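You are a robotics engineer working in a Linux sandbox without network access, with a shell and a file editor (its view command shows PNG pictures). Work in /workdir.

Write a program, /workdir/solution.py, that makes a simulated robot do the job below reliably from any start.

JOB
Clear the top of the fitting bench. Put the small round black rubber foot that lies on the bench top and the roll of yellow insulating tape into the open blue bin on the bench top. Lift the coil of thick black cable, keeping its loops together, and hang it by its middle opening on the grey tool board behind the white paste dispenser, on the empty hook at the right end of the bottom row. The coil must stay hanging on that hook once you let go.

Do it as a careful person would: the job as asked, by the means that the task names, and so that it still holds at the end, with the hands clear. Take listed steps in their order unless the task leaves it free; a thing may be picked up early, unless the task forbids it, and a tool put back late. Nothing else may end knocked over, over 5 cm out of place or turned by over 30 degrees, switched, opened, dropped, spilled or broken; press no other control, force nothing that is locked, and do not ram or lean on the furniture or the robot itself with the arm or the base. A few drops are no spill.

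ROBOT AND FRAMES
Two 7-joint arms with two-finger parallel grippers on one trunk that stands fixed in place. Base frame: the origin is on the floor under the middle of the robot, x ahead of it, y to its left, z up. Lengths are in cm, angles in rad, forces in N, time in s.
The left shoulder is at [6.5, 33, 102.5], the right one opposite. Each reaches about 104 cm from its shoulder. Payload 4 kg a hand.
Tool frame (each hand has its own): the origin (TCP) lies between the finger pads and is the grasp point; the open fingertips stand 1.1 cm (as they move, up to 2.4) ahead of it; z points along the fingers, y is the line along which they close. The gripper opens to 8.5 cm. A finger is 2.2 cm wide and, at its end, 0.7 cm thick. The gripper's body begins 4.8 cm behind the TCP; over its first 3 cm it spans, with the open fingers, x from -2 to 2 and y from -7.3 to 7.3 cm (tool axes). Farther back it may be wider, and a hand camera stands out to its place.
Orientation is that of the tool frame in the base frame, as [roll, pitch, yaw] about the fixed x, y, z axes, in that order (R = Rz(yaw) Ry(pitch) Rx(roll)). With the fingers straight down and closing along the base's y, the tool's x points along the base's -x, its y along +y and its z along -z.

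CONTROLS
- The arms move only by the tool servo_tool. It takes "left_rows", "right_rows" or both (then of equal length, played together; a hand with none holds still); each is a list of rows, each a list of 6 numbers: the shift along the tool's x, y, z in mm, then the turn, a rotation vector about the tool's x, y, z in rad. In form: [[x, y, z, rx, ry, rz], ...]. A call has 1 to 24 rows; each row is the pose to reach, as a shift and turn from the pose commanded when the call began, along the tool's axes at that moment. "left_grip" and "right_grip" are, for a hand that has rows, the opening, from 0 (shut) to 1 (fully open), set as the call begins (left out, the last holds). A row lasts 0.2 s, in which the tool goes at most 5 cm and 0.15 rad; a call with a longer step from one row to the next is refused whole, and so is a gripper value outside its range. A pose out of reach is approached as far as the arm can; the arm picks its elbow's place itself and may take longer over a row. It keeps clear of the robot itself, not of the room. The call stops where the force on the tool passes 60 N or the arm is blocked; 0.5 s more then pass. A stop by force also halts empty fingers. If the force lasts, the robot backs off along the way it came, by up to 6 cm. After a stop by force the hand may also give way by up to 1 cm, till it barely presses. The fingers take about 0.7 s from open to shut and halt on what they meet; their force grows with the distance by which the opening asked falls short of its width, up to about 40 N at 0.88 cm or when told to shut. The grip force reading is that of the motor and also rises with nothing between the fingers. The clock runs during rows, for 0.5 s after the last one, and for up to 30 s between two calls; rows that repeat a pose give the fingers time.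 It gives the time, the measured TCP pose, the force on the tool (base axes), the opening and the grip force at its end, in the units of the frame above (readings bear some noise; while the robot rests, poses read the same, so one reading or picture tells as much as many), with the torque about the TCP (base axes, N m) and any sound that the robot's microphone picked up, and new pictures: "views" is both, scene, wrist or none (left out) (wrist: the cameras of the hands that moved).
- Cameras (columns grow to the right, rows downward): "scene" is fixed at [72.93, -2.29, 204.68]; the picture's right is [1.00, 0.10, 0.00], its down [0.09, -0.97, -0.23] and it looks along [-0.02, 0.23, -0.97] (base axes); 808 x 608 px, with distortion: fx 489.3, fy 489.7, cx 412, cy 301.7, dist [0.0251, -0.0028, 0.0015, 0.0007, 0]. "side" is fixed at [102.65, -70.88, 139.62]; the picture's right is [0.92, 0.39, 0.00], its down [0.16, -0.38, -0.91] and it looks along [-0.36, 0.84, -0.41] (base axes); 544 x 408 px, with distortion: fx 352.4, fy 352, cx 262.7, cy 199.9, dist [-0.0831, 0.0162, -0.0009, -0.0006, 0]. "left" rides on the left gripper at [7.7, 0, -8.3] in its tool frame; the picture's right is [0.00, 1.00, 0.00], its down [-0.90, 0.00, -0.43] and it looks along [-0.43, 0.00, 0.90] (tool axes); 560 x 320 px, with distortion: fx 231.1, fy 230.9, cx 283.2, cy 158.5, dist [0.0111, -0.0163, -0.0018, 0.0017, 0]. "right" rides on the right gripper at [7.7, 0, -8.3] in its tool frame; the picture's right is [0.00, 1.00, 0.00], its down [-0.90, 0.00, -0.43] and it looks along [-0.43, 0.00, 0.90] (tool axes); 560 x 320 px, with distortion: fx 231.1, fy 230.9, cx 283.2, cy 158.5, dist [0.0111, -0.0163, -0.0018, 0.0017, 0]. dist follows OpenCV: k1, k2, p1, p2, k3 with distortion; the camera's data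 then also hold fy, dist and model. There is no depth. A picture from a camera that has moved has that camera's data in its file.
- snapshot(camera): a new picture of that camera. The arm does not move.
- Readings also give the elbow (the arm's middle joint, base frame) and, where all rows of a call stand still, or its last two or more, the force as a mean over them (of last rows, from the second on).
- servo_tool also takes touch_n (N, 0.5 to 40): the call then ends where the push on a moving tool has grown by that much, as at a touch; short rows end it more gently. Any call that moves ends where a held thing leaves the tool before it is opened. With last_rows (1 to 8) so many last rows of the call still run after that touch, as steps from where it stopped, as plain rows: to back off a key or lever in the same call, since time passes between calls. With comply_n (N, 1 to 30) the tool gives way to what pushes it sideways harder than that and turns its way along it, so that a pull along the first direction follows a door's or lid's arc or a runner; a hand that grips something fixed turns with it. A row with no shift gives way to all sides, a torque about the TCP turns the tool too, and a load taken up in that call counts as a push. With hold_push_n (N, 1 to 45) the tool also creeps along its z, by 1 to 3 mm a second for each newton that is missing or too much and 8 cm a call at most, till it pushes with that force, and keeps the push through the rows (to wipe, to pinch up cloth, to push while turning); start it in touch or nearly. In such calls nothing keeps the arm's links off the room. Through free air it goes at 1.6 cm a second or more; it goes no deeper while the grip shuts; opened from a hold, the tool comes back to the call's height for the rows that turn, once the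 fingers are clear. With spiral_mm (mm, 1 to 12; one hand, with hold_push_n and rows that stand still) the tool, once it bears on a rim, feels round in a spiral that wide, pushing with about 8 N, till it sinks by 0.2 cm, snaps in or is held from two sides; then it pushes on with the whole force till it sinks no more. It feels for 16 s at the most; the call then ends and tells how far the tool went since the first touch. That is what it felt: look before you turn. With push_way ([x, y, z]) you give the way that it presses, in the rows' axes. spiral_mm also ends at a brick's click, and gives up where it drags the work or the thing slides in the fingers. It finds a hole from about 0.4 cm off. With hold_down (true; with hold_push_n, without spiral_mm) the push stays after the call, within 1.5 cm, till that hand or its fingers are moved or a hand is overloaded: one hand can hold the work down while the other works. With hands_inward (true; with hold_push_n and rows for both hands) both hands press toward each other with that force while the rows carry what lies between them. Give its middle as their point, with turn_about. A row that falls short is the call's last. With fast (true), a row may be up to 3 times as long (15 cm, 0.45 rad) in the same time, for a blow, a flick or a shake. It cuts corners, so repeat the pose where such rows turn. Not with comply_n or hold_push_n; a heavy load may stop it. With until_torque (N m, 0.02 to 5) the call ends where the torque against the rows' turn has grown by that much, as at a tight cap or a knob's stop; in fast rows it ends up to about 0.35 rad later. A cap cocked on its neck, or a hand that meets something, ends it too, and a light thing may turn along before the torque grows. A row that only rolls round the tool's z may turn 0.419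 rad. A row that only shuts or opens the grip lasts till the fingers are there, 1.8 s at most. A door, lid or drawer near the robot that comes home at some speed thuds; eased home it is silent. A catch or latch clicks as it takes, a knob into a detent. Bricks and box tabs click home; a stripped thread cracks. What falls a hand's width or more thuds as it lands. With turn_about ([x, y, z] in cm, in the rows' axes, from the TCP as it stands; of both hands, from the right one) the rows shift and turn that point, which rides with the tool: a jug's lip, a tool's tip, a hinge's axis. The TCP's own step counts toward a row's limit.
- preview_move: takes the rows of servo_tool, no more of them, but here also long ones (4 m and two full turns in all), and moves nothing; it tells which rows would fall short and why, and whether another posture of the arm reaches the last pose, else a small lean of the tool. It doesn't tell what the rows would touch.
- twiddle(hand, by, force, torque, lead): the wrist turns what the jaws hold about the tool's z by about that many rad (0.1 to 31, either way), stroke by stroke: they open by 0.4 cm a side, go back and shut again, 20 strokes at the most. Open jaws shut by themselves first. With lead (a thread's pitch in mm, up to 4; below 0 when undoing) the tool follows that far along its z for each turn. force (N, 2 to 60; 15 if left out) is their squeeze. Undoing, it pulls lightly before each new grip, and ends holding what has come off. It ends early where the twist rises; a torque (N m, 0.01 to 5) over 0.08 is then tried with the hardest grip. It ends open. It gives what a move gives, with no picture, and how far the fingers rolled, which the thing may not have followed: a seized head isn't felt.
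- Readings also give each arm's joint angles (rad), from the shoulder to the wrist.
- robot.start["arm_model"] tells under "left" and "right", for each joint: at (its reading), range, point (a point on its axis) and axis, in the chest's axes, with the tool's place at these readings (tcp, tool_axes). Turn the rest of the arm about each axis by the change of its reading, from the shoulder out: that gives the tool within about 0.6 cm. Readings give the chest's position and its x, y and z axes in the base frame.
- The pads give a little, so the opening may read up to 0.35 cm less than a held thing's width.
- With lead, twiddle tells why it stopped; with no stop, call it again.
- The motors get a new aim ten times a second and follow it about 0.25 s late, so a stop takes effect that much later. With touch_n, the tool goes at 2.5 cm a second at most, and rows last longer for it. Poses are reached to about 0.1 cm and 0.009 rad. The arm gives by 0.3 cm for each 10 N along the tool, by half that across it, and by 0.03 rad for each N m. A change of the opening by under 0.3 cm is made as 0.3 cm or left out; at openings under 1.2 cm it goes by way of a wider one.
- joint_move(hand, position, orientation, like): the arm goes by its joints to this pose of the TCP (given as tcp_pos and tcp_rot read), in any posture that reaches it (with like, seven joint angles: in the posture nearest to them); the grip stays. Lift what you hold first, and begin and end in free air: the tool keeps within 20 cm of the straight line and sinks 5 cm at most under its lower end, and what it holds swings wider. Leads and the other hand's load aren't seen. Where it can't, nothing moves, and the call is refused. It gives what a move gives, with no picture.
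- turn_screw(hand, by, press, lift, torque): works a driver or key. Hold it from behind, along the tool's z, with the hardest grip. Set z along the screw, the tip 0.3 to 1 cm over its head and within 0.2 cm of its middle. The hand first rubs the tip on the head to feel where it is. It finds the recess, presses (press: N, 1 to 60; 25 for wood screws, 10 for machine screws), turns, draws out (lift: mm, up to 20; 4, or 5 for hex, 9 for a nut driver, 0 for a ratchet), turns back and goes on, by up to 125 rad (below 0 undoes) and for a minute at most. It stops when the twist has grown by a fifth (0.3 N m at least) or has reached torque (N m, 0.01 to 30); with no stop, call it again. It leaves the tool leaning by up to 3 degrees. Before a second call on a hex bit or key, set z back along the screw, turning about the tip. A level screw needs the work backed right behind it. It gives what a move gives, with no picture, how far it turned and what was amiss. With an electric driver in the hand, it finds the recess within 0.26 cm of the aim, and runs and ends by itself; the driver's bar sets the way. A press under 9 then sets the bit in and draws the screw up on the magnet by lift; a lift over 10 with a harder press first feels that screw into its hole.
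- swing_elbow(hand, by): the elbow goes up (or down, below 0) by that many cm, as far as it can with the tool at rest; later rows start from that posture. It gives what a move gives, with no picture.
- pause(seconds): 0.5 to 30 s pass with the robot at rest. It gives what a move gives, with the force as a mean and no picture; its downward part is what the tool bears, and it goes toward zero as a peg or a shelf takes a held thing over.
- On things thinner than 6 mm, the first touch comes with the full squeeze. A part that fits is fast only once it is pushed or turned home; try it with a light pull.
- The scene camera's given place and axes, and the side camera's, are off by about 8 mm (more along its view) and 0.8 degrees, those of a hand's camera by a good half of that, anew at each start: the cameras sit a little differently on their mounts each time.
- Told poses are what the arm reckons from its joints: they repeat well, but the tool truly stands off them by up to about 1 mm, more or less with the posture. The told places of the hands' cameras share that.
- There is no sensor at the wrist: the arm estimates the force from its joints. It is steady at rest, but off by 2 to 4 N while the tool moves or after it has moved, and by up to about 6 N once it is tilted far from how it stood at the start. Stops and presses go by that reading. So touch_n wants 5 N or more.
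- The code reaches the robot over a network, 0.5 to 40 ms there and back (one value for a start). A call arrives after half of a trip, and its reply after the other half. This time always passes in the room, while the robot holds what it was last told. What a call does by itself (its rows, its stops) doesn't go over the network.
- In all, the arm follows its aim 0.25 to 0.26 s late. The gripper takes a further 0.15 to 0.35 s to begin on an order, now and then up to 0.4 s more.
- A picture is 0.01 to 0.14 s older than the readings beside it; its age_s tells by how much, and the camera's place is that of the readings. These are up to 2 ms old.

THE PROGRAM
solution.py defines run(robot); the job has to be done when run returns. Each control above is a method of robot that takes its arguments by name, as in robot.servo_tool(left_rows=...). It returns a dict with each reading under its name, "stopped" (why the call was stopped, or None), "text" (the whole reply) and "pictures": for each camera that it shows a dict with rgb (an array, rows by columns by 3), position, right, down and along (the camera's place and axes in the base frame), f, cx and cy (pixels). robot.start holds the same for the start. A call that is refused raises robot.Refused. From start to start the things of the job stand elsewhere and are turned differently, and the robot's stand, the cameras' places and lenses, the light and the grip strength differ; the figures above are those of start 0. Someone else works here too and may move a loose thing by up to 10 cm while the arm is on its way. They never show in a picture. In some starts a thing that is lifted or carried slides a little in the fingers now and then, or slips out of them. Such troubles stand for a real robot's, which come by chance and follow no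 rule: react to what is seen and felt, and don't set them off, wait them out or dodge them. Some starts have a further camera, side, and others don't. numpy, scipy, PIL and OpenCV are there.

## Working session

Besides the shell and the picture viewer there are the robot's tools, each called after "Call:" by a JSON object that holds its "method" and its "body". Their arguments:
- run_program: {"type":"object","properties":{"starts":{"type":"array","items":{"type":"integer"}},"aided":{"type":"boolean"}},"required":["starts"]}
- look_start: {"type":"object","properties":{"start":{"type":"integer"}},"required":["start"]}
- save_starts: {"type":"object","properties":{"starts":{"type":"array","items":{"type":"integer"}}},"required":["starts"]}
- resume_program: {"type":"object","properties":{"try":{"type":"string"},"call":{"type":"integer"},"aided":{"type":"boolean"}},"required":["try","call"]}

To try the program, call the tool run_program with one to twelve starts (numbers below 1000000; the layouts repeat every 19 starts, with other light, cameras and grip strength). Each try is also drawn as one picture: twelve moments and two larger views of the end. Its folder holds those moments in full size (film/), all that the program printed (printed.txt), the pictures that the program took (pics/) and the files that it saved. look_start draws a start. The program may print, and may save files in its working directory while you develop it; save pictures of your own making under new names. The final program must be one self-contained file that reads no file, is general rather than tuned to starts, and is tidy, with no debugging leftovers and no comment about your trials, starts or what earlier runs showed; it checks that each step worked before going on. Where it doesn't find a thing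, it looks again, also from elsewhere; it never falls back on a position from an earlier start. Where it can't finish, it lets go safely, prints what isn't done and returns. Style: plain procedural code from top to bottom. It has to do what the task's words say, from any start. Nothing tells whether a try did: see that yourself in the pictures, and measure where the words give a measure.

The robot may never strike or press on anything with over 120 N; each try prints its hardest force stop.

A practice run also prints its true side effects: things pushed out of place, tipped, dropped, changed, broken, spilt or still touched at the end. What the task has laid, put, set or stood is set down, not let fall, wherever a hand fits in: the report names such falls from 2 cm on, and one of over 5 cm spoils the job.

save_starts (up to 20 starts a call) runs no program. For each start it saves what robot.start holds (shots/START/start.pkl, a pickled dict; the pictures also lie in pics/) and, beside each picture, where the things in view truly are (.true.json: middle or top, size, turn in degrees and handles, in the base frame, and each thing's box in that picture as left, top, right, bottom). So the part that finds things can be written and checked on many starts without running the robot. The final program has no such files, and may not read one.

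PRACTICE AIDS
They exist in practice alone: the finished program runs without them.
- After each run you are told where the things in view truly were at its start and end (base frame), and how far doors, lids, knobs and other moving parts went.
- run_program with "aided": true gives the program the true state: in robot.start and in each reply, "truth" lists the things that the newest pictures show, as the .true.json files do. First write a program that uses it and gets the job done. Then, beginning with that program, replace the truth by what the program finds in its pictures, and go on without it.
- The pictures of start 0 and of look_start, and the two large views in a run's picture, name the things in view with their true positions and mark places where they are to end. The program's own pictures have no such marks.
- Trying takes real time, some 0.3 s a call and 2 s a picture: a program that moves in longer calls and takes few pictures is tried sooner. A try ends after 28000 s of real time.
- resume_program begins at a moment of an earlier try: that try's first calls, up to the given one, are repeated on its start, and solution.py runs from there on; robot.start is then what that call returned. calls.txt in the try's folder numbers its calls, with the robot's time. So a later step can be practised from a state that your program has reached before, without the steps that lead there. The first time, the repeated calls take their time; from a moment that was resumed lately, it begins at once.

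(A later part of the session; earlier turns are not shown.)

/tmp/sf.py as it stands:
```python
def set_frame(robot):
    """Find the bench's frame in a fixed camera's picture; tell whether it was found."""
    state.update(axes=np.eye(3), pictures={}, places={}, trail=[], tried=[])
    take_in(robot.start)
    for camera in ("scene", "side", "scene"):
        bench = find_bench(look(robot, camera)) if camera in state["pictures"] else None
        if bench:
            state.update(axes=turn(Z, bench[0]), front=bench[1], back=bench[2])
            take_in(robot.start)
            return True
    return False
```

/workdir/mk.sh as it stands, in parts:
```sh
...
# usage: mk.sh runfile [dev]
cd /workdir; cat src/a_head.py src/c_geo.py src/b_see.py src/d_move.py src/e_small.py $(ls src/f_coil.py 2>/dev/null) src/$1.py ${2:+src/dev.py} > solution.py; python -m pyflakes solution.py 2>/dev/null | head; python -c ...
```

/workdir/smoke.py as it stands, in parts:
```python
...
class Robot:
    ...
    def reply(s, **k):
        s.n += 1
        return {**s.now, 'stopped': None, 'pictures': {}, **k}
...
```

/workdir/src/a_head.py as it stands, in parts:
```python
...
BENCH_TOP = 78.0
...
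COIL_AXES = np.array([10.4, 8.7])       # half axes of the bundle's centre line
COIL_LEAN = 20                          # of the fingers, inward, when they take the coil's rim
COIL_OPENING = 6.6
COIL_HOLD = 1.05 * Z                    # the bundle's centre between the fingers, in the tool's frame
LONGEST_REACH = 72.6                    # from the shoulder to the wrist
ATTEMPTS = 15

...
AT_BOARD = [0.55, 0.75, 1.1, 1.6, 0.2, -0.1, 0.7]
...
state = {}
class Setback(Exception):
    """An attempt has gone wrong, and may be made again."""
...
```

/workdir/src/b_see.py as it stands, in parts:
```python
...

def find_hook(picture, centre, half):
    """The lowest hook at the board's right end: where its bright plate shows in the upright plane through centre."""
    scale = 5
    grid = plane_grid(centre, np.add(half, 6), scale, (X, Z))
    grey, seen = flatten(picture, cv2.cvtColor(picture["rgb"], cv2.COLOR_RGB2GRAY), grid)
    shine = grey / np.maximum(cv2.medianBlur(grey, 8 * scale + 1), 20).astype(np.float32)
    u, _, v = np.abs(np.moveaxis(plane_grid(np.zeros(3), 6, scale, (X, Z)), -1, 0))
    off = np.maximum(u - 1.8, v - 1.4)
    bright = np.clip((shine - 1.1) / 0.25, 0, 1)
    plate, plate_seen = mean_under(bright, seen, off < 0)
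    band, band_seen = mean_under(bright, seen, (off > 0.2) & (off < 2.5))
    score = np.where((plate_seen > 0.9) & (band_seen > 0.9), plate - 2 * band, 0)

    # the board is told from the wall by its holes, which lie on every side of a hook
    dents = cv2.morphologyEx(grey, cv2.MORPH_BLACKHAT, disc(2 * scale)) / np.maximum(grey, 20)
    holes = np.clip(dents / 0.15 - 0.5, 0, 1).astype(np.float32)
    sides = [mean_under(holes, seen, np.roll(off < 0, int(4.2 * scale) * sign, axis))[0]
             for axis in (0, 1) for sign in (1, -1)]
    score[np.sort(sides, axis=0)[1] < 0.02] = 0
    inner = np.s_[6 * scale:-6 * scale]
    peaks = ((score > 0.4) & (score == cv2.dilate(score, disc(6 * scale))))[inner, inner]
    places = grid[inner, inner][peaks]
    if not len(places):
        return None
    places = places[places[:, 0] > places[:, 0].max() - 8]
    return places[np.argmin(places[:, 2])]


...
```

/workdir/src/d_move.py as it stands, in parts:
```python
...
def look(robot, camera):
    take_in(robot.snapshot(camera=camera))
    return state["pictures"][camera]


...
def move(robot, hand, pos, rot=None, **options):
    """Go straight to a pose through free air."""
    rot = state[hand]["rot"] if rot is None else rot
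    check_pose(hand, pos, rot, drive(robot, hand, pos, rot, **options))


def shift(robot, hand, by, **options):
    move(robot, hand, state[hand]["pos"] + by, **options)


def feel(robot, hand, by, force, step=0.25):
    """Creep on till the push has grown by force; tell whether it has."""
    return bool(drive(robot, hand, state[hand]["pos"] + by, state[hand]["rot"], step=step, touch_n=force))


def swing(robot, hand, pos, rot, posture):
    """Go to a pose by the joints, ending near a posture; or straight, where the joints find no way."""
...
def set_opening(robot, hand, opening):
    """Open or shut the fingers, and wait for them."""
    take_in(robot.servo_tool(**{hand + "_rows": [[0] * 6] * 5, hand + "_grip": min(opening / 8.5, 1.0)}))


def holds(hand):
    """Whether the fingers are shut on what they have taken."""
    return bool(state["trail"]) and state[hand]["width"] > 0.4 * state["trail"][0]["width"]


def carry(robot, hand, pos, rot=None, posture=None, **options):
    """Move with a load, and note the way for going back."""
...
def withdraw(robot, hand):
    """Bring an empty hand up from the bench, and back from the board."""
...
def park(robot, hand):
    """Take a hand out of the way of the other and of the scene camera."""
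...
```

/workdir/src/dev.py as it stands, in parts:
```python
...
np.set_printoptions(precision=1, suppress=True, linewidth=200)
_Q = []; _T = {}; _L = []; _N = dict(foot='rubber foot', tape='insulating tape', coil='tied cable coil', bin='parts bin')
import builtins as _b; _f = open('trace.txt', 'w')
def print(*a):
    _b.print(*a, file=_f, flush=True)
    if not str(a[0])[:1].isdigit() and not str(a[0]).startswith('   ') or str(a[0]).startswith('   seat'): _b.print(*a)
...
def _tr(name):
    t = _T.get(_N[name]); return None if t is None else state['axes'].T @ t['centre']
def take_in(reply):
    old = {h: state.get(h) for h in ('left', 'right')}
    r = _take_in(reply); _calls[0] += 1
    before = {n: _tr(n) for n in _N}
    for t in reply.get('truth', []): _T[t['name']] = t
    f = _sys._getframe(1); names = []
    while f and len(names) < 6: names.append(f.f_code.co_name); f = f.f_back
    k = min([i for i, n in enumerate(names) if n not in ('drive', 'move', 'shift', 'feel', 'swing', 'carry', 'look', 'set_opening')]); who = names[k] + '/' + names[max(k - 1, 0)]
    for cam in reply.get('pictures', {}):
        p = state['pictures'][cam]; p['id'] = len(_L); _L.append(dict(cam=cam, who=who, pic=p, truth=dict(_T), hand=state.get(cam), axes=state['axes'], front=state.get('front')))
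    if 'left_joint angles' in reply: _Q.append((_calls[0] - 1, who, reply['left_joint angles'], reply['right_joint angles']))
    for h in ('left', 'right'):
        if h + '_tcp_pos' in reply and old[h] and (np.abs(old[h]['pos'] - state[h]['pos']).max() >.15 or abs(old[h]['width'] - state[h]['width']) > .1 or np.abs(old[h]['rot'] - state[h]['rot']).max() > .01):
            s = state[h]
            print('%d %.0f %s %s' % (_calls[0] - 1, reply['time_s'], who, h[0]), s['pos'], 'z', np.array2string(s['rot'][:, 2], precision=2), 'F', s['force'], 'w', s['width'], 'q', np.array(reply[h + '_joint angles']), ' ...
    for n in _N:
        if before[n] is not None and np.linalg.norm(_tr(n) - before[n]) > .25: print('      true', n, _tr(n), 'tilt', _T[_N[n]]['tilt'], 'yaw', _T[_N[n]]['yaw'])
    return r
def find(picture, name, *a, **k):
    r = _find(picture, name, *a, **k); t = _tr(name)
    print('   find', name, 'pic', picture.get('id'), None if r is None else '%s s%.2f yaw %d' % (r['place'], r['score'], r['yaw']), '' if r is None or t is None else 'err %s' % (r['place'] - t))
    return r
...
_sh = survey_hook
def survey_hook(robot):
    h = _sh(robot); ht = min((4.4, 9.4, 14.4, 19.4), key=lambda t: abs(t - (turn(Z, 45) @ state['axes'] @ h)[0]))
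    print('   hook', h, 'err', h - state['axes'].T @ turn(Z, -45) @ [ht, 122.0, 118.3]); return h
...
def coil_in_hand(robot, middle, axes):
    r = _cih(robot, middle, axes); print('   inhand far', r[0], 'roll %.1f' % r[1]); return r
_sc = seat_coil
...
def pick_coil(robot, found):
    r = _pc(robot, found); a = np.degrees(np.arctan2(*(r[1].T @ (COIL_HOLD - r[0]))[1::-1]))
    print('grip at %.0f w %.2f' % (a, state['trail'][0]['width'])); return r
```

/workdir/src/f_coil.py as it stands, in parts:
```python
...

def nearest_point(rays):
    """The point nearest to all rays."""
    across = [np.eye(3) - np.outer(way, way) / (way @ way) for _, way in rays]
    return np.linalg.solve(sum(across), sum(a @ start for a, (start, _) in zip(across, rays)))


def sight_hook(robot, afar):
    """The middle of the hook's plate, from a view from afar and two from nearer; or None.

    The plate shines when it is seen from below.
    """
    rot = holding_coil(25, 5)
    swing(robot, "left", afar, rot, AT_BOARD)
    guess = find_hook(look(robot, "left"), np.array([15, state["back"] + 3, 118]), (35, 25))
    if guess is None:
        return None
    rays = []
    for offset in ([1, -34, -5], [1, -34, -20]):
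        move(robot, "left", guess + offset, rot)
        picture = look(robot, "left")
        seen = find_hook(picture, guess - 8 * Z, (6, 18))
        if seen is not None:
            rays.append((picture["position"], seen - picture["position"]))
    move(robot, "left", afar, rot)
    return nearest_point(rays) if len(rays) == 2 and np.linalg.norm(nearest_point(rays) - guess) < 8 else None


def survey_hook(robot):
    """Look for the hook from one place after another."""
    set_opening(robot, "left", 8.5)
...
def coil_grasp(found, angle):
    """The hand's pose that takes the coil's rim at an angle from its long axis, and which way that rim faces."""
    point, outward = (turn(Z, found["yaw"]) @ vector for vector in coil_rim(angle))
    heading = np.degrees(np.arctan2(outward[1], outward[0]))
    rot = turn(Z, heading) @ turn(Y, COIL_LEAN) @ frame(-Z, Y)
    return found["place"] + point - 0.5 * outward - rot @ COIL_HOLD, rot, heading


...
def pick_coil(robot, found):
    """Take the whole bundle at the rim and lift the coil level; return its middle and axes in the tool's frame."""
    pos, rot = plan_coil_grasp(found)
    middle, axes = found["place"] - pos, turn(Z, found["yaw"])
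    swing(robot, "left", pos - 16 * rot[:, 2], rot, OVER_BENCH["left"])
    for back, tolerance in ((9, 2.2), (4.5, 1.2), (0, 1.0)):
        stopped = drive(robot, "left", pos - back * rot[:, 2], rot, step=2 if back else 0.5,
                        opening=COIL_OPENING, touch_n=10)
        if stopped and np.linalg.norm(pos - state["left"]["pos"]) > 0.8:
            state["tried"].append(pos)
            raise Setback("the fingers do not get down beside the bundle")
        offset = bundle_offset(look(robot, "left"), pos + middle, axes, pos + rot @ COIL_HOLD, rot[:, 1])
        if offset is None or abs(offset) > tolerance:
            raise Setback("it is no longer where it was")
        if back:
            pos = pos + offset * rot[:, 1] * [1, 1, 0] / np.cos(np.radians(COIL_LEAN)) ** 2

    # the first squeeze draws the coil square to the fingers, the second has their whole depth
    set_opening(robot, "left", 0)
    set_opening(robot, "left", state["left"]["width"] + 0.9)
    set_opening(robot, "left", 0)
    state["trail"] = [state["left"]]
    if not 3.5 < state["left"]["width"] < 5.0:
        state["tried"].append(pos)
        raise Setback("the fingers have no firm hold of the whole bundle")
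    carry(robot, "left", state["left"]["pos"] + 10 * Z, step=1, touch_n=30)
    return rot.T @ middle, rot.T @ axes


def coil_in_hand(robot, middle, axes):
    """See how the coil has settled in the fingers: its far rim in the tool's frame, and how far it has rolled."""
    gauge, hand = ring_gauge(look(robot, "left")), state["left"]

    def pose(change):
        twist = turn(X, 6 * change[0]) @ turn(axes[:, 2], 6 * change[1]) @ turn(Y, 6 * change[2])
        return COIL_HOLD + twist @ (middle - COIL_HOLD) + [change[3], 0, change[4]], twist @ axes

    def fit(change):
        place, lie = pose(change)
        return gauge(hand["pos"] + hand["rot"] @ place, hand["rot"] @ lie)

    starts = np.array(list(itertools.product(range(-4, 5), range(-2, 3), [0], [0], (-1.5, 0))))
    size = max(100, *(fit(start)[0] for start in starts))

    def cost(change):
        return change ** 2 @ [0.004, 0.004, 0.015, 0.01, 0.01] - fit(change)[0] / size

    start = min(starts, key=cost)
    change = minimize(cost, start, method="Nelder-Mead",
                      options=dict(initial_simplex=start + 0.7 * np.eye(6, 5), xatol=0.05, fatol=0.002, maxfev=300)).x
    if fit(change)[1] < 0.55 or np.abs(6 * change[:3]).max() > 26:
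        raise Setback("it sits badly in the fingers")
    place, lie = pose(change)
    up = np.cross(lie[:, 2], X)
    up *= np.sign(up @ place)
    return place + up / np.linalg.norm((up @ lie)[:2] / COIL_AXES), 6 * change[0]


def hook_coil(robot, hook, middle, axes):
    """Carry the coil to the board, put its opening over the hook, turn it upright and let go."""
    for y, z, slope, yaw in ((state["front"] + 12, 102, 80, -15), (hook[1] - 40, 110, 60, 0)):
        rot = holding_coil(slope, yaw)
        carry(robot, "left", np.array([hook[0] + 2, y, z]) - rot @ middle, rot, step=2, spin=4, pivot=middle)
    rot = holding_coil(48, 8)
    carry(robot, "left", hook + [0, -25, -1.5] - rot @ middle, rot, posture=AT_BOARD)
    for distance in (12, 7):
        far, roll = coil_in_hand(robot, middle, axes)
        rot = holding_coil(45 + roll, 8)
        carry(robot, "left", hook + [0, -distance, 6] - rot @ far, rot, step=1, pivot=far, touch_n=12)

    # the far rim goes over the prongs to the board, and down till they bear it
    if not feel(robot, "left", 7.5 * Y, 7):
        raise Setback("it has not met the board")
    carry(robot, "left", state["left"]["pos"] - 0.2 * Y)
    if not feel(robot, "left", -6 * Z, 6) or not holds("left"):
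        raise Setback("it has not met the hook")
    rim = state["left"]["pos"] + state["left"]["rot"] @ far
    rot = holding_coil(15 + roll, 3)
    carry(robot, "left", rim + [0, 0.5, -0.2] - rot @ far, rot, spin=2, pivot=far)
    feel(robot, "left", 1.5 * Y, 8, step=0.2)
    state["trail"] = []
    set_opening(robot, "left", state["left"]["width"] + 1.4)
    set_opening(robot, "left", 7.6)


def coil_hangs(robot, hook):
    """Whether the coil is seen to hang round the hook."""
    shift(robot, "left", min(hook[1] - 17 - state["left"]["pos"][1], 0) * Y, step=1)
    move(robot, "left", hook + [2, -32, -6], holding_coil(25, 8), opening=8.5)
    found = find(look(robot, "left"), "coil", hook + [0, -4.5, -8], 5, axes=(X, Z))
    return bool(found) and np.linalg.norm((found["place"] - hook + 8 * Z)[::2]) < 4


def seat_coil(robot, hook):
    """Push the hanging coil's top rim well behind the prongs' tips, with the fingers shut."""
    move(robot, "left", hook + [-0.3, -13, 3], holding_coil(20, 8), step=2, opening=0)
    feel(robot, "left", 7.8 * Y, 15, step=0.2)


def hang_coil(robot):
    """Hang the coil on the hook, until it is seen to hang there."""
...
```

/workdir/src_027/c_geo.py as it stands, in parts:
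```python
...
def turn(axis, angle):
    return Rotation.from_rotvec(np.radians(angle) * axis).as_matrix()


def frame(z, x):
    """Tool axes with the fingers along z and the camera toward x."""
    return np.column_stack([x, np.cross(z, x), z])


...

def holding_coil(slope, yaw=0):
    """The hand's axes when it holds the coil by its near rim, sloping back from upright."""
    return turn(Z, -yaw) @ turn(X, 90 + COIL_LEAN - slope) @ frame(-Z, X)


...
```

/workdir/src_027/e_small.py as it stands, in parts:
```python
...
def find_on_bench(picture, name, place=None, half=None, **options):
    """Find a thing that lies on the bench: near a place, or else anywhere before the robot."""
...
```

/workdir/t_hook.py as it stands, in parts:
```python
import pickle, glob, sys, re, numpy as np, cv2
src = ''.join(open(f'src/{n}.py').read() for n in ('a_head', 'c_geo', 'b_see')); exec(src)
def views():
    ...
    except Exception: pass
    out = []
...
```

```bash
cd /workdir; python - <<'E'
def sub(fn, a, b, n=1):
    s = open(fn).read(); assert s.count(a) == n, (fn, a, s.count(a)); open(fn, 'w').write(s.replace(a, b))
sub('src/a_head.py', 'COIL_LEAN = 20 ', 'COIL_LEAN = 4  ')
sub('src/a_head.py', 'COIL_HOLD = 1.05 * Z ', 'COIL_HOLD = 0.45 * Z ')
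sub('src/c_geo.py', '''def holding_coil(slope, yaw=0):
    """The hand's axes when it holds the coil by its near rim, sloping back from upright."""
    return turn(Z, -yaw) @ turn(X, 90 + COIL_LEAN - slope) @ frame(-Z, X)
''', '''def facing_board(dip, yaw):
    """The left hand's axes with the fingers toward the board, one over the other, dipping below level."""
    return turn(Z, -yaw) @ turn(X, 90 - dip) @ frame(-Z, X)


def holding_coil(slope, yaw):
    """The hand's axes when it holds the coil by its near rim, sloping back from upright."""
    return facing_board(slope - COIL_LEAN, yaw)
''')
f = 'src/f_coil.py'
s = open(f).read()
a = s.index('def sight_hook'); b = s.index('def survey_hook')
s = s[:a] + '''def sight_hook(robot, afar):
    """The middle of the hook's plate, from a view from afar and two from nearer; or None.

    A plate shines when it is seen from below, so the lowest view tells which hook is the lowest.
    """
    rot = facing_board(5, 5)
    swing(robot, "left", afar, rot, AT_BOARD)
    guess = find_hook(look(robot, "left"), np.array([15, state["back"] + 3, 120]), (35, 25))
    if guess is None:
        return None
    rays, seen = [], []
    for height in (20, 33):
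        move(robot, "left", np.array([guess[0] + 1, guess[1] - 34, BENCH_TOP + height]), rot)
        picture = look(robot, "left")
        place = find_hook(picture, np.array([guess[0], guess[1], 120]), (6, 25))
        if place is not None:
            seen.append(place)
            rays.append((picture["position"], place - picture["position"]))
    move(robot, "left", afar, rot)
    return nearest_point(rays) if len(seen) == 2 and np.linalg.norm(seen[0] - seen[1]) < 2.5 else None


''' + s[b:]
open(f, 'w').write(s)
sub('src/b_see.py', '(score > 0.4)', '(score > 0.36)')
sub(f, 'holding_coil(25, 8), opening=8.5', 'facing_board(5, 8), opening=8.5')
sub(f, 'holding_coil(20, 8), step=2, opening=0', 'facing_board(0, 8), step=2, opening=0')
sub(f, 'found["place"] + point - 0.5 * outward - rot @ COIL_HOLD', 'found["place"] + point - rot @ COIL_HOLD')
sub(f, '3.5 < state["left"]["width"] < 5.0', '2.9 < state["left"]["width"] < 4.2')
sub('src/dev.py', "'w', s['width'], 'q',", "'w', s['width'], 'g%.0f' % reply[h + '_grip_force'], 'q',")
sub('src/dev.py', "'yaw', _T[_N[n]]['yaw'])", "'yaw', _T[_N[n]]['yaw'], ('tool %s' % (state['left']['rot'].T @ (_tr(n) - state['left']['pos']))) if n == 'coil' else '')")
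sub('src/dev.py', "_calls[0] += 1", "_calls[0] += 1; _G[0] = reply.get('left_grip_force', _G[0])")
sub('src/dev.py', "_Q = [];", "_G = [0]; _Q = [];")
sub('src/dev.py', "print('grip at %.0f w %.2f' % (a, state['trail'][0]['width']))", "print('grip at %.0f w %.2f > %.2f g%.0f' % (a, state['trail'][0]['width'], state['left']['width'], _G[0]))")
sub(f, '''    if fit(change)[1] < 0.55''', '''    print("   fit", change * [6, 6, 6, 1, 1], "%.2f" % fit(change)[1])
    if fit(change)[1] < 0.55''')
E
cat > src/z_c.py <<'E'
def run(robot):
    set_frame(robot)
    seen = find_on_bench(state["pictures"]["scene"], "coil"); state["places"]["coil"] = seen["place"]
    park(robot, "left"); park(robot, "right")
    try: hang_coil(robot); withdraw(robot, "left"); print("hangs")
    except (Setback, Trouble) as t: print("NOT", t)
E
cat /tmp/sf.py src/z_c.py > src/z_coil.py; sed -i 's/^ATTEMPTS = 15/ATTEMPTS = 15/' src/a_head.py; ./mk.sh z_coil dev; rm -f trace.txt; python smoke.py 8 | tail -3
```

```text
NOT the hook is not to be seen
calls 11
```

Call:
{"method": "run_program", "body": {"starts": [27,28,21,14], "aided": true}}

```text
start 27: the program ran to its end; ended at 128 s after 49 calls; force stops 0; side effects: none; picture: runs/032_start27/film.png
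truly, at the start (base frame, cm): rubber foot middle [65.4, 7.4, 78.8], turned -113.0 degrees; parts bin middle [88.6, -2.0, 82.8], turned 45.0 degrees; insulating tape middle [54.0, 23.3, 78.9], turned 126.0 degrees; tied cable coil middle [43.0, 43.9, 81.2], turned 107.0 degrees; bottom right middle tool board hook top [91.1, 77.8, 117.7], turned -45.0 degrees; paste dispenser lever middle [50.1, 64.3, 116.5], turned to -0.0 degrees (shut 0.0, open 70.0); paste dispenser ram middle [45.6, 66.8, 100.0], slid to -0.0 (shut 0.0, open 6.0)
truly, at the end (base frame, cm): rubber foot middle [65.4, 7.4, 78.8], turned -113.0 degrees; parts bin middle [88.6, -2.0, 82.8], turned 45.0 degrees; insulating tape middle [54.0, 23.3, 78.9], turned 126.0 degrees; tied cable coil middle [89.4, 74.8, 110.4], turned 41.0 degrees; bottom right middle tool board hook top [91.1, 77.8, 117.7], turned -45.0 degrees; paste dispenser lever middle [50.1, 64.3, 116.5], turned to -0.0 degrees (shut 0.0, open 70.0); paste dispenser ram middle [45.6, 66.8, 100.0], slid to -0.0 (shut 0.0, open 6.0); driver cord middle [74.6, 34.9, 78.6]; electric screwdriver middle [72.1, 15.6, 79.7], turned -45.0 degrees
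truly, parts that move: paste dispenser lever turns from 0 (shut) to 70 (open) degrees: -0 at the start, -0 to -0 on the way, -0 at the end; paste dispenser ram slides from 0 (shut) to 60 (open) mm: -0 at the start, -0 to -0 on the way, -0 at the end; screwdriver bit turns from 0 (shut) to 360 (open) degrees: 0 at the start, 0 to 0 on the way, 0 at the end; driver controller torque dial turns from 0 (shut) to 240 (open) degrees: 0 at the start, 0 to 0 on the way, 0 at the end; driver controller power switch turns from 0 (shut) to 60 (open) degrees: -0 at the start, -0 to -0 on the way, -0 at the end
grip at -0 w 3.52 > 3.52 g21
   seat [ 0.2 -7.3  3. ]
hangs
END coil [ 10.3 116.1 110.4] 73

start 28: the program ran to its end; ended at 123 s after 49 calls; force stops 0; side effects: none; picture: runs/032_start28/film.png
truly, at the start (base frame, cm): rubber foot middle [68.3, 4.4, 78.8], turned -51.0 degrees; parts bin middle [88.6, -2.0, 82.8], turned 45.0 degrees; insulating tape middle [54.0, 23.1, 78.9], turned -31.0 degrees; tied cable coil middle [42.6, 43.7, 81.2], turned -27.0 degrees; bottom right middle tool board hook top [91.1, 77.8, 117.7], turned -45.0 degrees; paste dispenser lever middle [50.1, 64.3, 116.5], turned to -0.0 degrees (shut 0.0, open 70.0); paste dispenser ram middle [45.6, 66.8, 100.0], slid to -0.0 (shut 0.0, open 6.0)
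truly, at the end (base frame, cm): rubber foot middle [68.3, 4.4, 78.8], turned -51.0 degrees; parts bin middle [88.6, -2.0, 82.8], turned 45.0 degrees; insulating tape middle [54.0, 23.1, 78.9], turned -31.0 degrees; tied cable coil middle [89.6, 75.4, 110.3], turned -141.0 degrees; bottom right middle tool board hook top [91.1, 77.8, 117.7], turned -45.0 degrees; paste dispenser lever middle [50.1, 64.3, 116.5], turned to -0.0 degrees (shut 0.0, open 70.0); paste dispenser ram middle [45.6, 66.8, 100.0], slid to -0.0 (shut 0.0, open 6.0); driver cord middle [74.6, 34.9, 78.6]; electric screwdriver middle [72.1, 15.6, 79.7], turned -45.0 degrees; driver controller torque dial middle [90.1, 42.7, 82.0], turned to 0.0 degrees (shut 0.0, open 240.0)
truly, parts that move: paste dispenser lever turns from 0 (shut) to 70 (open) degrees: -0 at the start, -0 to -0 on the way, -0 at the end; paste dispenser ram slides from 0 (shut) to 60 (open) mm: -0 at the start, -0 to -0 on the way, -0 at the end; screwdriver bit turns from 0 (shut) to 360 (open) degrees: 0 at the start, 0 to 0 on the way, 0 at the end; driver controller torque dial turns from 0 (shut) to 240 (open) degrees: 0 at the start, 0 to 0 on the way, 0 at the end; driver controller power switch turns from 0 (shut) to 60 (open) degrees: -0 at the start, -0 to -0 on the way, -0 at the end
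grip at -0 w 3.56 > 3.56 g24
   seat [ 0.  -7.5  2.8]
hangs
END coil [ 10.  116.7 110.3] 76

start 21: the program ran to its end; ended at 52 s after 26 calls; force stops 0; side effects: none; picture: runs/032_start21/film.png
truly, at the start (base frame, cm): rubber foot middle [64.1, 8.2, 78.8], turned 151.0 degrees; parts bin middle [88.6, -2.0, 82.8], turned 45.0 degrees; insulating tape middle [58.5, 22.3, 78.9], turned -13.0 degrees; tied cable coil middle [43.2, 40.3, 81.2], turned 43.0 degrees; bottom right middle tool board hook top [91.1, 77.8, 117.7], turned -45.0 degrees; paste dispenser lever middle [50.1, 64.3, 116.5], turned to -0.0 degrees (shut 0.0, open 70.0); paste dispenser ram middle [45.6, 66.8, 100.0], slid to -0.0 (shut 0.0, open 6.0)
truly, at the end (base frame, cm): rubber foot middle [64.1, 8.2, 78.8], turned 151.0 degrees; parts bin middle [88.6, -2.0, 82.8], turned 45.0 degrees; insulating tape middle [58.5, 22.3, 78.9], turned -13.0 degrees; tied cable coil middle [43.2, 40.3, 81.2], turned 43.0 degrees; bottom right middle tool board hook top [91.1, 77.8, 117.7], turned -45.0 degrees; paste dispenser lever middle [50.1, 64.3, 116.5], turned to -0.0 degrees (shut 0.0, open 70.0); paste dispenser ram middle [45.6, 66.8, 100.0], slid to -0.0 (shut 0.0, open 6.0); driver cord middle [74.6, 34.9, 78.6]; electric screwdriver middle [72.1, 15.6, 79.7], turned -45.0 degrees
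truly, parts that move: paste dispenser lever turns from 0 (shut) to 70 (open) degrees: -0 at the start, -0 to -0 on the way, -0 at the end; paste dispenser ram slides from 0 (shut) to 60 (open) mm: -0 at the start, -0 to -0 on the way, -0 at the end; screwdriver bit turns from 0 (shut) to 360 (open) degrees: 0 at the start, 0 to 0 on the way, 0 at the end; driver controller torque dial turns from 0 (shut) to 240 (open) degrees: 0 at the start, 0 to 0 on the way, 0 at the end; driver controller power switch turns from 0 (shut) to 60 (open) degrees: -0 at the start, -0 to -0 on the way, -0 at the end
NOT the hook is not to be seen
END coil [ 2.1 59.  81.2] 0

start 14: the program ran to its end; ended at 138 s after 58 calls; force stops 0; side effects: none; picture: runs/032_start14/film.png
truly, at the start (base frame, cm): rubber foot middle [73.8, -1.8, 78.8], turned 97.0 degrees; parts bin middle [95.6, -9.1, 82.8], turned 45.0 degrees; insulating tape middle [61.5, 19.0, 78.9], turned 101.0 degrees; tied cable coil middle [51.2, 35.6, 81.2], turned 135.0 degrees; bottom right middle tool board hook top [98.2, 70.7, 117.7], turned -45.0 degrees; paste dispenser lever middle [57.2, 57.2, 116.5], turned to -0.0 degrees (shut 0.0, open 70.0)
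truly, at the end (base frame, cm): rubber foot middle [73.8, -1.8, 78.8], turned 97.0 degrees; parts bin middle [95.6, -9.1, 82.8], turned 45.0 degrees; insulating tape middle [61.5, 19.0, 78.9], turned 101.0 degrees; tied cable coil middle [96.3, 68.5, 110.3], turned 10.0 degrees; bottom right middle tool board hook top [98.2, 70.7, 117.7], turned -45.0 degrees; paste dispenser lever middle [57.2, 57.2, 116.5], turned to -0.0 degrees (shut 0.0, open 70.0); paste dispenser ram middle [52.7, 59.8, 100.0], slid to -0.0 (shut 0.0, open 6.0); driver cord middle [81.7, 27.8, 78.6]; electric screwdriver middle [79.2, 8.5, 79.7], turned -45.0 degrees
truly, parts that move: paste dispenser lever turns from 0 (shut) to 70 (open) degrees: -0 at the start, -0 to -0 on the way, -0 at the end; paste dispenser ram slides from 0 (shut) to 60 (open) mm: -0 at the start, -0 to -0 on the way, -0 at the end; driver controller torque dial turns from 0 (shut) to 240 (open) degrees: 0 at the start, 0 to 0 on the way, 0 at the end; driver controller power switch turns from 0 (shut) to 60 (open) degrees: -0 at the start, -0 to -0 on the way, -0 at the end; screwdriver bit turns from 0 (shut) to 360 (open) degrees: 0 at the start, 0 to 0 on the way, 0 at the end
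coil: it is no longer where it was
grip at 0 w 3.55 > 3.55 g27
   seat [ 0.3 -7.5  3. ]
hangs
END coil [ 19.7 116.5 110.3] 76
```

```bash
cd /workdir; for r in 032_start27 032_start14; do sed -E 's/ +/ /g; s/stopped.*/STOP/; s/ z \[[^]]*\]//' runs/$r/trace.txt | grep -A60 "pick_coil/drive" | grep -E "set_open|carry|feel|true coil|fit|inhand|bundle" | tail -n +1 | cut -c1-150 | head -36; done; grep "hook \[" runs/032*/trace.txt; rm v/hookviews.pkl; cat > t_hook3.py <<'E'
from t_hook import *
for r, p, h in views():
    if r == sys.argv[1]:
        g = find_hook(p, np.array([h[0], h[1] + 1, 120]), (6, 25)); g2 = find_hook(p, np.array([15, h[1] + 1, 120]), (35, 25))
        print((p['position'] - h).round(0), None if g is None else (g - h).round(1), None if g2 is None else (g2 - h).round(1))
E
python t_hook3.py 032_start21
```

```text
 bundle pic 13 -0.2 0.69
 bundle pic 14 0.0 0.67
 bundle pic 15 0.1 0.65
22 53 pick_coil/set_opening l [ 7.3 56.1 80.6] F [ 6.9 -3.8 4.6] w 3.6 g20 q [ 0.1 0.6 0.2 2. -0.1 0.6 -0.2] Ez 138 
 true coil [-1.5 61.6 81.2] tilt 0 yaw 107.0 tool [ 0.8 -10.4 -0. ]
23 56 pick_coil/set_opening l [ 7.3 56.1 80.6] F [ 1.3 -0.1 1.1] w 4.52 g0 q [ 0.1 0.6 0.2 2. -0.1 0.6 -0.2] Ez 138 
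24 58 pick_coil/set_opening l [ 7.3 56.1 80.6] F [0.3 0.7 3.3] w 3.52 g20 q [ 0.1 0.6 0.2 2. -0.1 0.6 -0.2] Ez 138 
25 62 pick_coil/carry l [ 7.3 56.2 90.5] F [ 0.4 -1.4 -10.6] w 3.52 g21 q [ 0.2 0.4 0.2 1.9 -0. 0.9 -0.2] Ez 142 
 true coil [-1.4 61.8 91.3] tilt 1 yaw 106.0 tool [ 0.8 -10.3 -0.1]
26 66 hook_coil/carry l [ 12.9 51.2 100.5] F [ 0.5 0.8 -10. ] w 3.52 g21 q [0.4 0.2 0.1 1.8 0.2 1.1 0.1] Ez 144 
 true coil [ 11.2 61.1 103.1] tilt 11 yaw 60.0 tool [ 0.9 -10.3 -0.1]
27 70 hook_coil/carry l [ 10.3 73.9 105.2] F [ 0.8 0.6 -9.1] w 3.52 g21 q [0.2 0.3 0.2 1.7 0.5 0.8 0.5] Ez 143 
 true coil [ 11.3 82.4 111.1] tilt 31 yaw 44.0 tool [ 0.9 -10.4 -0.1]
28 72 hook_coil/carry l [ 7.2 90. 110.6] F [ 2.1 0.2 -8.1] w 3.52 g21 q [0. 0.4 0.4 1.5 0.1 0.5 1.1] Ez 141 
 true coil [ 9.1 97. 118.2] tilt 43 yaw 37.0 tool [ 1. -10.5 -0.1]
 fit [-2.8 -0.1 1.3 -0.2 -0.8] 0.83
 inhand far [ -0.2 -20.7 2.1] roll -2.8
30 77 hook_coil/carry l [ 6.6 96.7 110.1] F [ 2.1 1. -7.9] w 3.52 g21 q [-0.1 0.5 0.4 1.4 0.1 0.4 1.2] Ez 139 
 true coil [ 8.4 102.8 118.5] tilt 49 yaw 37.0 tool [ 1. -10.5 -0.2]
 fit [-2.4 -0.9 1.2 -0.4 -0.8] 0.84
 inhand far [ -0.2 -20.7 1.9] roll -2.4
32 80 hook_coil/carry l [ 6.4 101.7 110. ] F [ 3.6 1.5 -9.2] w 3.52 g20 q [-0.2 0.6 0.3 1.2 0. 0.5 1.3] Ez 136 
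 true coil [ 8.3 107.9 118.3] tilt 49 yaw 36.0 tool [ 1. -10.5 -0.2]
33 85 hook_coil/feel l [ 6.6 106. 108.8] F [ 0.8 1.3 -8.6] w 3.4 g21 q [-0.3 0.7 0.3 1. 0. 0.5 1.3] Ez 133 STOP
 true coil [ 8.5 111.9 117.2] tilt 50 yaw 37.0 tool [ 1.1 -10.4 -0.4]
34 86 hook_coil/carry l [ 6.5 105.8 108.8] F [ 1.4 1.9 -8.9] w 3.4 g21 q [-0.3 0.7 0.3 1. 0. 0.5 1.3] Ez 134 
35 91 hook_coil/feel l [ 6.6 105.9 104.4] F [ 3.1 4.1 -3.9] w 3.4 g21 q [-0.2 0.8 0.3 1.1 0. 0.4 1.3] Ez 133 STOP
 true coil [ 8.4 111.7 113. ] tilt 51 yaw 37.0 tool [ 1. -10.5 -0.5]
36 95 hook_coil/carry l [ 8.2 115.4 100.5] F [ 0.8 -1.8 10.7] w 3.4 g21 q [ 0. 1.3 1. 1.1 -0.4 -0.3 1. ] Ez 115 
 true coil [ 9.1 116. 110.9] tilt 83 yaw 46.0 tool [ 1. -10.4 -0.5]
37 97 hook_coil/feel l [ 8.2 116.7 100.5] F [-0.7 -6.5 8.5] w 3.48 g21 q [ 0. 1.3 1. 1.1 -0.4 -0.3 1. ] Ez 113 
 true coil [ 9.2 116.5 110.9] tilt 87 yaw 50.0 tool [ 1.1 -10.4 -0.9]
38 99 hook_coil/set_opening l [ 8.2 117. 99.8] F [ 0. -1.1 6.8] w 5.04 g2 q [-0. 1.3 1. 1. -0.3 -0.2 1. ] Ez 115 
39 102 hook_coil/set_opening l [ 8.1 116.9 99.4] F [3.7 0.8 3.5] w 7.64 g0 q [-0. 1.3 1. 1. -0.3 -0.2 1. ] Ez 115 
 true coil [ 9.1 112.7 112.1] tilt 60 yaw 44.0 tool [ 0.8 -11.7 4.4]
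 true coil [ 8.9 116.9 110.9] tilt 85 yaw 29.0 tool [-5.3 -3. 25.9]
 true coil [ 5.5 58.2 81.2] tilt 0 yaw 136.0 tool [ -7. -10.6 9. ]
 bundle pic 13 None -0.05
19 47 view_from_above/set_opening l [18.4 55.5 98.1] F [ 0.9 0.9 -0.4] w 8.5 g0 q [ 0.5 0.5 0.4 1.5 -0.1 1.2 -0. ] Ez 140 
 bundle pic 16 0.1 0.48
 bundle pic 17 0.0 0.52
 bundle pic 18 0.1 0.48
31 67 pick_coil/set_opening l [15.8 59. 80.6] F [5. 1.2 0. ] w 3.59 g26 q [ 0.5 0.8 0.6 1.7 -0.5 0.9 -0.5] Ez 133 
32 69 pick_coil/set_opening l [15.7 59. 80.6] F [-0.2 0.6 0.4] w 4.56 g0 q [ 0.5 0.8 0.6 1.7 -0.5 0.9 -0.5] Ez 133 
33 71 pick_coil/set_opening l [15.7 59.1 80.6] F [-0.4 0.2 0.3] w 3.55 g26 q [ 0.5 0.8 0.6 1.7 -0.5 0.9 -0.5] Ez 133 
34 76 pick_coil/carry l [15.7 59.1 90.5] F [ -0.1 -1.3 -11. ] w 3.55 g27 q [ 0.5 0.6 0.7 1.6 -0.4 1.1 -0.6] Ez 136 
 true coil [ 5.3 57.9 91.4] tilt 2 yaw 138.0 tool [ -0.4 -10.5 -0.1]
35 81 hook_coil/carry l [ 23. 50.4 100.6] F [ 0.5 1.5 -10.8] w 3.55 g26 q [0.7 0.4 0.4 1.5 0.1 1.2 0.2] Ez 140 
 true coil [ 20. 60.1 103.2] tilt 11 yaw 59.0 tool [ -0.4 -10.5 -0.1]
36 85 hook_coil/carry l [ 20.5 73.9 105.1] F [ -0.6 1.1 -11.9] w 3.55 g27 q [0.5 0.5 0.5 1.4 0.3 0.9 0.6] Ez 139 
 true coil [ 20.1 82.4 111.1] tilt 31 yaw 44.0 tool [ -0.4 -10.4 -0.2]
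37 86 hook_coil/carry l [ 17.4 90. 110.7] F [ 0.4 -0.4 -11.7] w 3.55 g27 q [0.1 0.6 0.4 1.2 0.2 0.7 0.9] Ez 138 
 true coil [ 18. 97.2 118.3] tilt 43 yaw 36.0 tool [ -0.4 -10.5 -0.2]
 fit [-1.1 4.2 2.1 -0.7 -1. ] 0.86
 inhand far [ -1.5 -20.7 1.2] roll -1.1
39 91 hook_coil/carry l [ 17.8 96.8 110.5] F [ 0.6 0.3 -12.5] w 3.55 g27 q [0. 0.7 0.4 1.1 0.2 0.6 1. ] Ez 135 
 true coil [ 18.3 103.4 118.6] tilt 47 yaw 37.0 tool [ -0.4 -10.4 -0.2]
 fit [-1.2 6.5 2.5 -0.3 -1.1] 0.86
 inhand far [ -1.5 -20.6 1.2] roll -1.2
41 94 hook_coil/carry l [ 18. 102. 108.6] F [ 0.3 0.9 -10.3] w 3.55 g27 q [-0.1 0.8 0.3 0.9 0.1 0.7 1.1] Ez 131 
 true coil [ 18.6 108.7 116.7] tilt 47 yaw 36.0 tool [ -0.4 -10.5 -0.2]
42 98 hook_coil/feel l [ 18.1 105.8 104.9] F [ 0.2 4.3 -8. ] w 3.39 g27 q [-0.1 0.9 0.3 0.7 0.1 0.7 1.1] Ez 127 STOP
 true coil [ 18.9 112. 113.2] tilt 49 yaw 35.0 tool [ -0.4 -10.4 -0.7]
43 99 hook_coil/carry l [ 18.1 105.6 104.8] F [-0.8 3.5 -7.9] w 3.39 g27 q [-0.1 0.9 0.3 0.7 0.1 0.7 1.1] Ez 127 
45 104 hook_coil/carry l [ 20.2 115.4 100.5] F [-2. -1.4 3.9] w 3.39 g27 q [0.1 1.4 1.2 0.7 0.1 0.1 0.2] Ez 109 
 true coil [ 19.8 116.1 110.9] tilt 82 yaw 45.0 tool [ -0.3 -10.4 -0.8]
46 107 hook_coil/feel l [ 20.4 116.4 100.4] F [-1.5 1.5 -4.5] w 3.39 g27 q [0.1 1.5 1.3 0.7 0.1 0.2 0.2] Ez 107 STOP
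 true coil [ 19.9 116.9 110.9] tilt 83 yaw 50.0 tool [ -0.3 -10.5 -0.7]
47 110 hook_coil/set_opening l [ 20.4 116.3 100.1] F [ 0.6 -0.1 -1.5] w 4.76 g0 q [0.1 1.4 1.3 0.7 0.1 0.2 0.2] Ez 107 
 true coil [ 19.5 116.4 110.9] tilt 81 yaw 32.0 tool [ -0.8 -10.8 -1.2]
48 112 hook_coil/set_opening l [ 20.4 116.3 100.1] F [ 1. -0.1 -1.5] w 7.68 g0 q [0.1 1.4 1.3 0.7 0.1 0.2 0.2] Ez 107 
53 126 seat_coil/feel l [ 18.2 114.8 122.2] F [ 0.2 -1.4 -0.7] w 0.0 g21 q [0. 1.1 1. 0.8 0.4 0.1 0.3] Ez 122 
runs/032_start14/trace.txt:   hook [ 18.4 123.1 119.1] err [0.1 0.9 0.8]
runs/032_start27/trace.txt:   hook [  8.3 123.  118.9] err [-0.1  0.9  0.6]
runs/032_start28/trace.txt:   hook [  8.2 123.  118.8] err [0.4 0.9 0.5]
[ 17. -68. -12.] [0.6 1.  0.5] [0.5 1.  0.5]
[  9. -46. -20.] [0.6 1.  0.3] [0.5 1.  0.3]
[  9. -46.  -6.] [0.4 1.  0.3] [0.5 1.  0.3]
[ 24. -68. -18.] [0.6 1.  0.3] [0.5 1.  0.3]
[ 10. -46. -20.] [0.4 1.  0.3] [0.5 1.  0.3]
[ 10. -46.  -6.] [0.4 1.  0.3] [0.5 1.  0.3]
[ 14. -68.  -6.] [ 0.6  1.  20.5] [ 0.7  1.  20.5]
[  9. -46. -20.] [0.4 1.  0.3] [0.5 1.  0.3]
[  9. -46.  -7.] [0.4 1.  0.3] [0.5 1.  0.3]
```

```bash
cd /workdir; python - <<'E'
def sub(fn, a, b, n=1):
    s = open(fn).read(); assert s.count(a) == n, (fn, a, s.count(a)); open(fn, 'w').write(s.replace(a, b))
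f = 'src/f_coil.py'
s = open(f).read()
a = s.index('    rays, seen = [], []'); b = s.index('def survey_hook')
s = s[:a] + '''    move(robot, "left", np.array([guess[0] + 1, guess[1] - 34, BENCH_TOP + 20]), rot)
    low = look(robot, "left")
    lowest = find_hook(low, np.array([guess[0], guess[1], 120]), (6, 25))
    if lowest is None:
        return None
    move(robot, "left", lowest + [1, -34, -7], rot)
    high = look(robot, "left")
    again = find_hook(high, lowest, (3, 4), proof=0.4)
    move(robot, "left", afar, rot)
    return None if again is None else crossing([(low["position"], lowest), (high["position"], again)])


''' + s[b:]
a = s.index('def nearest_point'); b = s.index('def sight_hook')
s = s[:a] + '''def crossing(lines):
    """The point nearest to all lines, each of which is given by two points."""
    across = [np.eye(3) - np.outer(end - start, end - start) / np.sum((end - start) ** 2) for start, end in lines]
    return np.linalg.solve(sum(across), sum(a @ start for a, (start, _) in zip(across, lines)))


''' + s[b:]
a = s.index('    for distance in (12, 7):'); b = s.index('def coil_hangs')
s = s[:a] + '''    rot = holding_coil(45, 8)
    for distance in (12, 7):
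        far = coil_in_hand(robot, middle, axes)
        carry(robot, "left", hook + [0, -distance, 6] - rot @ far, rot, step=1, pivot=far, touch_n=12)

    # the far rim goes over the prongs to the board, and down till they bear it
    if not feel(robot, "left", 7.5 * Y, 7):
        raise Setback("it has not met the board")
    carry(robot, "left", state["left"]["pos"] - 0.2 * Y)
    if not feel(robot, "left", -6 * Z, 6) or not holds("left"):
        raise Setback("it has not met the hook")
    rim = state["left"]["pos"] + state["left"]["rot"] @ far
    rot = holding_coil(17, 3)
    carry(robot, "left", rim + [0, 0.5, 0] - rot @ far, rot, spin=2, pivot=far)
    state["trail"] = []
    set_opening(robot, "left", state["left"]["width"] + 1.4)
    set_opening(robot, "left", 8.0)
    shift(robot, "left", -8 * rot[:, 2], step=1)


''' + s[b:]
s = s.replace("(up @ lie)[:2] / COIL_AXES), 6 * change[0]", "(up @ lie)[:2] / COIL_AXES)")
s = s.replace("its far rim in the tool's frame, and how far it has rolled.", "where its far rim is in the tool's frame.")
open(f, 'w').write(s)
sub('src/b_see.py', 'def find_hook(picture, centre, half):', 'def find_hook(picture, centre, half, proof=1.0):')
sub('src/b_see.py', '(score > 0.36)', '(score > 0.38 * proof)')
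sub('src/dev.py', "print('   inhand far', r[0], 'roll %.1f' % r[1])", "print('   inhand far', r)")
s = open('src/dev.py').read()
s = s.replace("_calls[0] += 1;", "_calls[0] += 1; _TX[0] = reply.get('text', '');").replace("_G = [0];", "_G = [0]; _TX = [''];")
s += '''
_dr = drive
def drive(robot, hand, pos, rot, **k):
    r = _dr(robot, hand, pos, rot, **k); e = state[hand]['pos'] - pos
    if not r and np.linalg.norm(e) > .8: print('SHORT', e, _TX[0][:_TX[0].find('time_s')][:260])
    return r
'''
open('src/dev.py', 'w').write(s)
E
./mk.sh z_coil dev; rm -f trace.txt; python smoke.py 8 | tail -3
```

```text
NOT the hook is not to be seen
calls 11
```

Call:
{"method": "run_program", "body": {"starts": [21,14], "aided": true}}

```text
start 21: the program ran to its end; ended at 128 s after 49 calls; force stops 0; side effects: none; picture: runs/033_start21/film.png
truly, at the start (base frame, cm): rubber foot middle [64.1, 8.2, 78.8], turned 151.0 degrees; parts bin middle [88.6, -2.0, 82.8], turned 45.0 degrees; insulating tape middle [58.5, 22.3, 78.9], turned -13.0 degrees; tied cable coil middle [43.2, 40.3, 81.2], turned 43.0 degrees; bottom right middle tool board hook top [91.1, 77.8, 117.7], turned -45.0 degrees; paste dispenser lever middle [50.1, 64.3, 116.5], turned to -0.0 degrees (shut 0.0, open 70.0); paste dispenser ram middle [45.6, 66.8, 100.0], slid to -0.0 (shut 0.0, open 6.0)
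truly, at the end (base frame, cm): rubber foot middle [64.1, 8.2, 78.8], turned 151.0 degrees; parts bin middle [88.6, -2.0, 82.8], turned 45.0 degrees; insulating tape middle [58.5, 22.3, 78.9], turned -13.0 degrees; tied cable coil middle [89.2, 75.0, 110.4], turned 47.0 degrees; bottom right middle tool board hook top [91.1, 77.8, 117.7], turned -45.0 degrees; paste dispenser lever middle [50.1, 64.3, 116.5], turned to -0.0 degrees (shut 0.0, open 70.0); paste dispenser ram middle [45.6, 66.8, 100.0], slid to -0.0 (shut 0.0, open 6.0); driver cord middle [74.6, 34.9, 78.6]; electric screwdriver middle [72.1, 15.6, 79.7], turned -45.0 degrees
truly, parts that move: paste dispenser lever turns from 0 (shut) to 70 (open) degrees: -0 at the start, -0 to -0 on the way, -0 at the end; paste dispenser ram slides from 0 (shut) to 60 (open) mm: -0 at the start, -0 to -0 on the way, -0 at the end; screwdriver bit turns from 0 (shut) to 360 (open) degrees: 0 at the start, 0 to 0 on the way, 0 at the end; driver controller torque dial turns from 0 (shut) to 240 (open) degrees: 0 at the start, 0 to 0 on the way, 0 at the end; driver controller power switch turns from 0 (shut) to 60 (open) degrees: -0 at the start, -0 to -0 on the way, -0 at the end
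grip at 0 w 3.65 > 3.61 g38
   seat [-0.1 -7.4  3.2]
hangs
END coil [ 10.  116.1 110.4] 72

start 14: the program ran to its end; ended at 121 s after 49 calls; force stops 0; side effects: none; picture: runs/033_start14/film.png
truly, at the start (base frame, cm): rubber foot middle [73.8, -1.8, 78.8], turned 97.0 degrees; parts bin middle [95.6, -9.1, 82.8], turned 45.0 degrees; insulating tape middle [61.5, 19.0, 78.9], turned 101.0 degrees; tied cable coil middle [51.2, 35.6, 81.2], turned 135.0 degrees; bottom right middle tool board hook top [98.2, 70.7, 117.7], turned -45.0 degrees; paste dispenser lever middle [57.2, 57.2, 116.5], turned to -0.0 degrees (shut 0.0, open 70.0)
truly, at the end (base frame, cm): rubber foot middle [73.8, -1.8, 78.8], turned 97.0 degrees; parts bin middle [95.6, -9.1, 82.8], turned 45.0 degrees; insulating tape middle [61.5, 19.0, 78.9], turned 101.0 degrees; tied cable coil middle [96.6, 68.5, 110.2], turned 11.0 degrees; bottom right middle tool board hook top [98.2, 70.7, 117.7], turned -45.0 degrees; paste dispenser lever middle [57.2, 57.2, 116.5], turned to -0.0 degrees (shut 0.0, open 70.0); paste dispenser ram middle [52.7, 59.8, 100.0], slid to -0.0 (shut 0.0, open 6.0); driver cord middle [81.7, 27.8, 78.6]; electric screwdriver middle [79.2, 8.5, 79.7], turned -45.0 degrees
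truly, parts that move: paste dispenser lever turns from 0 (shut) to 70 (open) degrees: -0 at the start, -0 to -0 on the way, -0 at the end; paste dispenser ram slides from 0 (shut) to 60 (open) mm: -0 at the start, -0 to -0 on the way, -0 at the end; driver controller torque dial turns from 0 (shut) to 240 (open) degrees: 0 at the start, 0 to 0 on the way, 0 at the end; driver controller power switch turns from 0 (shut) to 60 (open) degrees: -0 at the start, -0 to -0 on the way, -0 at the end; screwdriver bit turns from 0 (shut) to 360 (open) degrees: 0 at the start, 0 to 0 on the way, 0 at the end
grip at -0 w 3.51 > 3.51 g27
SHORT [ 0.1 -0.1 -0.9] 
   seat [ 0.3 -6.7  2.9]
hangs
END coil [ 19.9 116.7 110.2] 77
```

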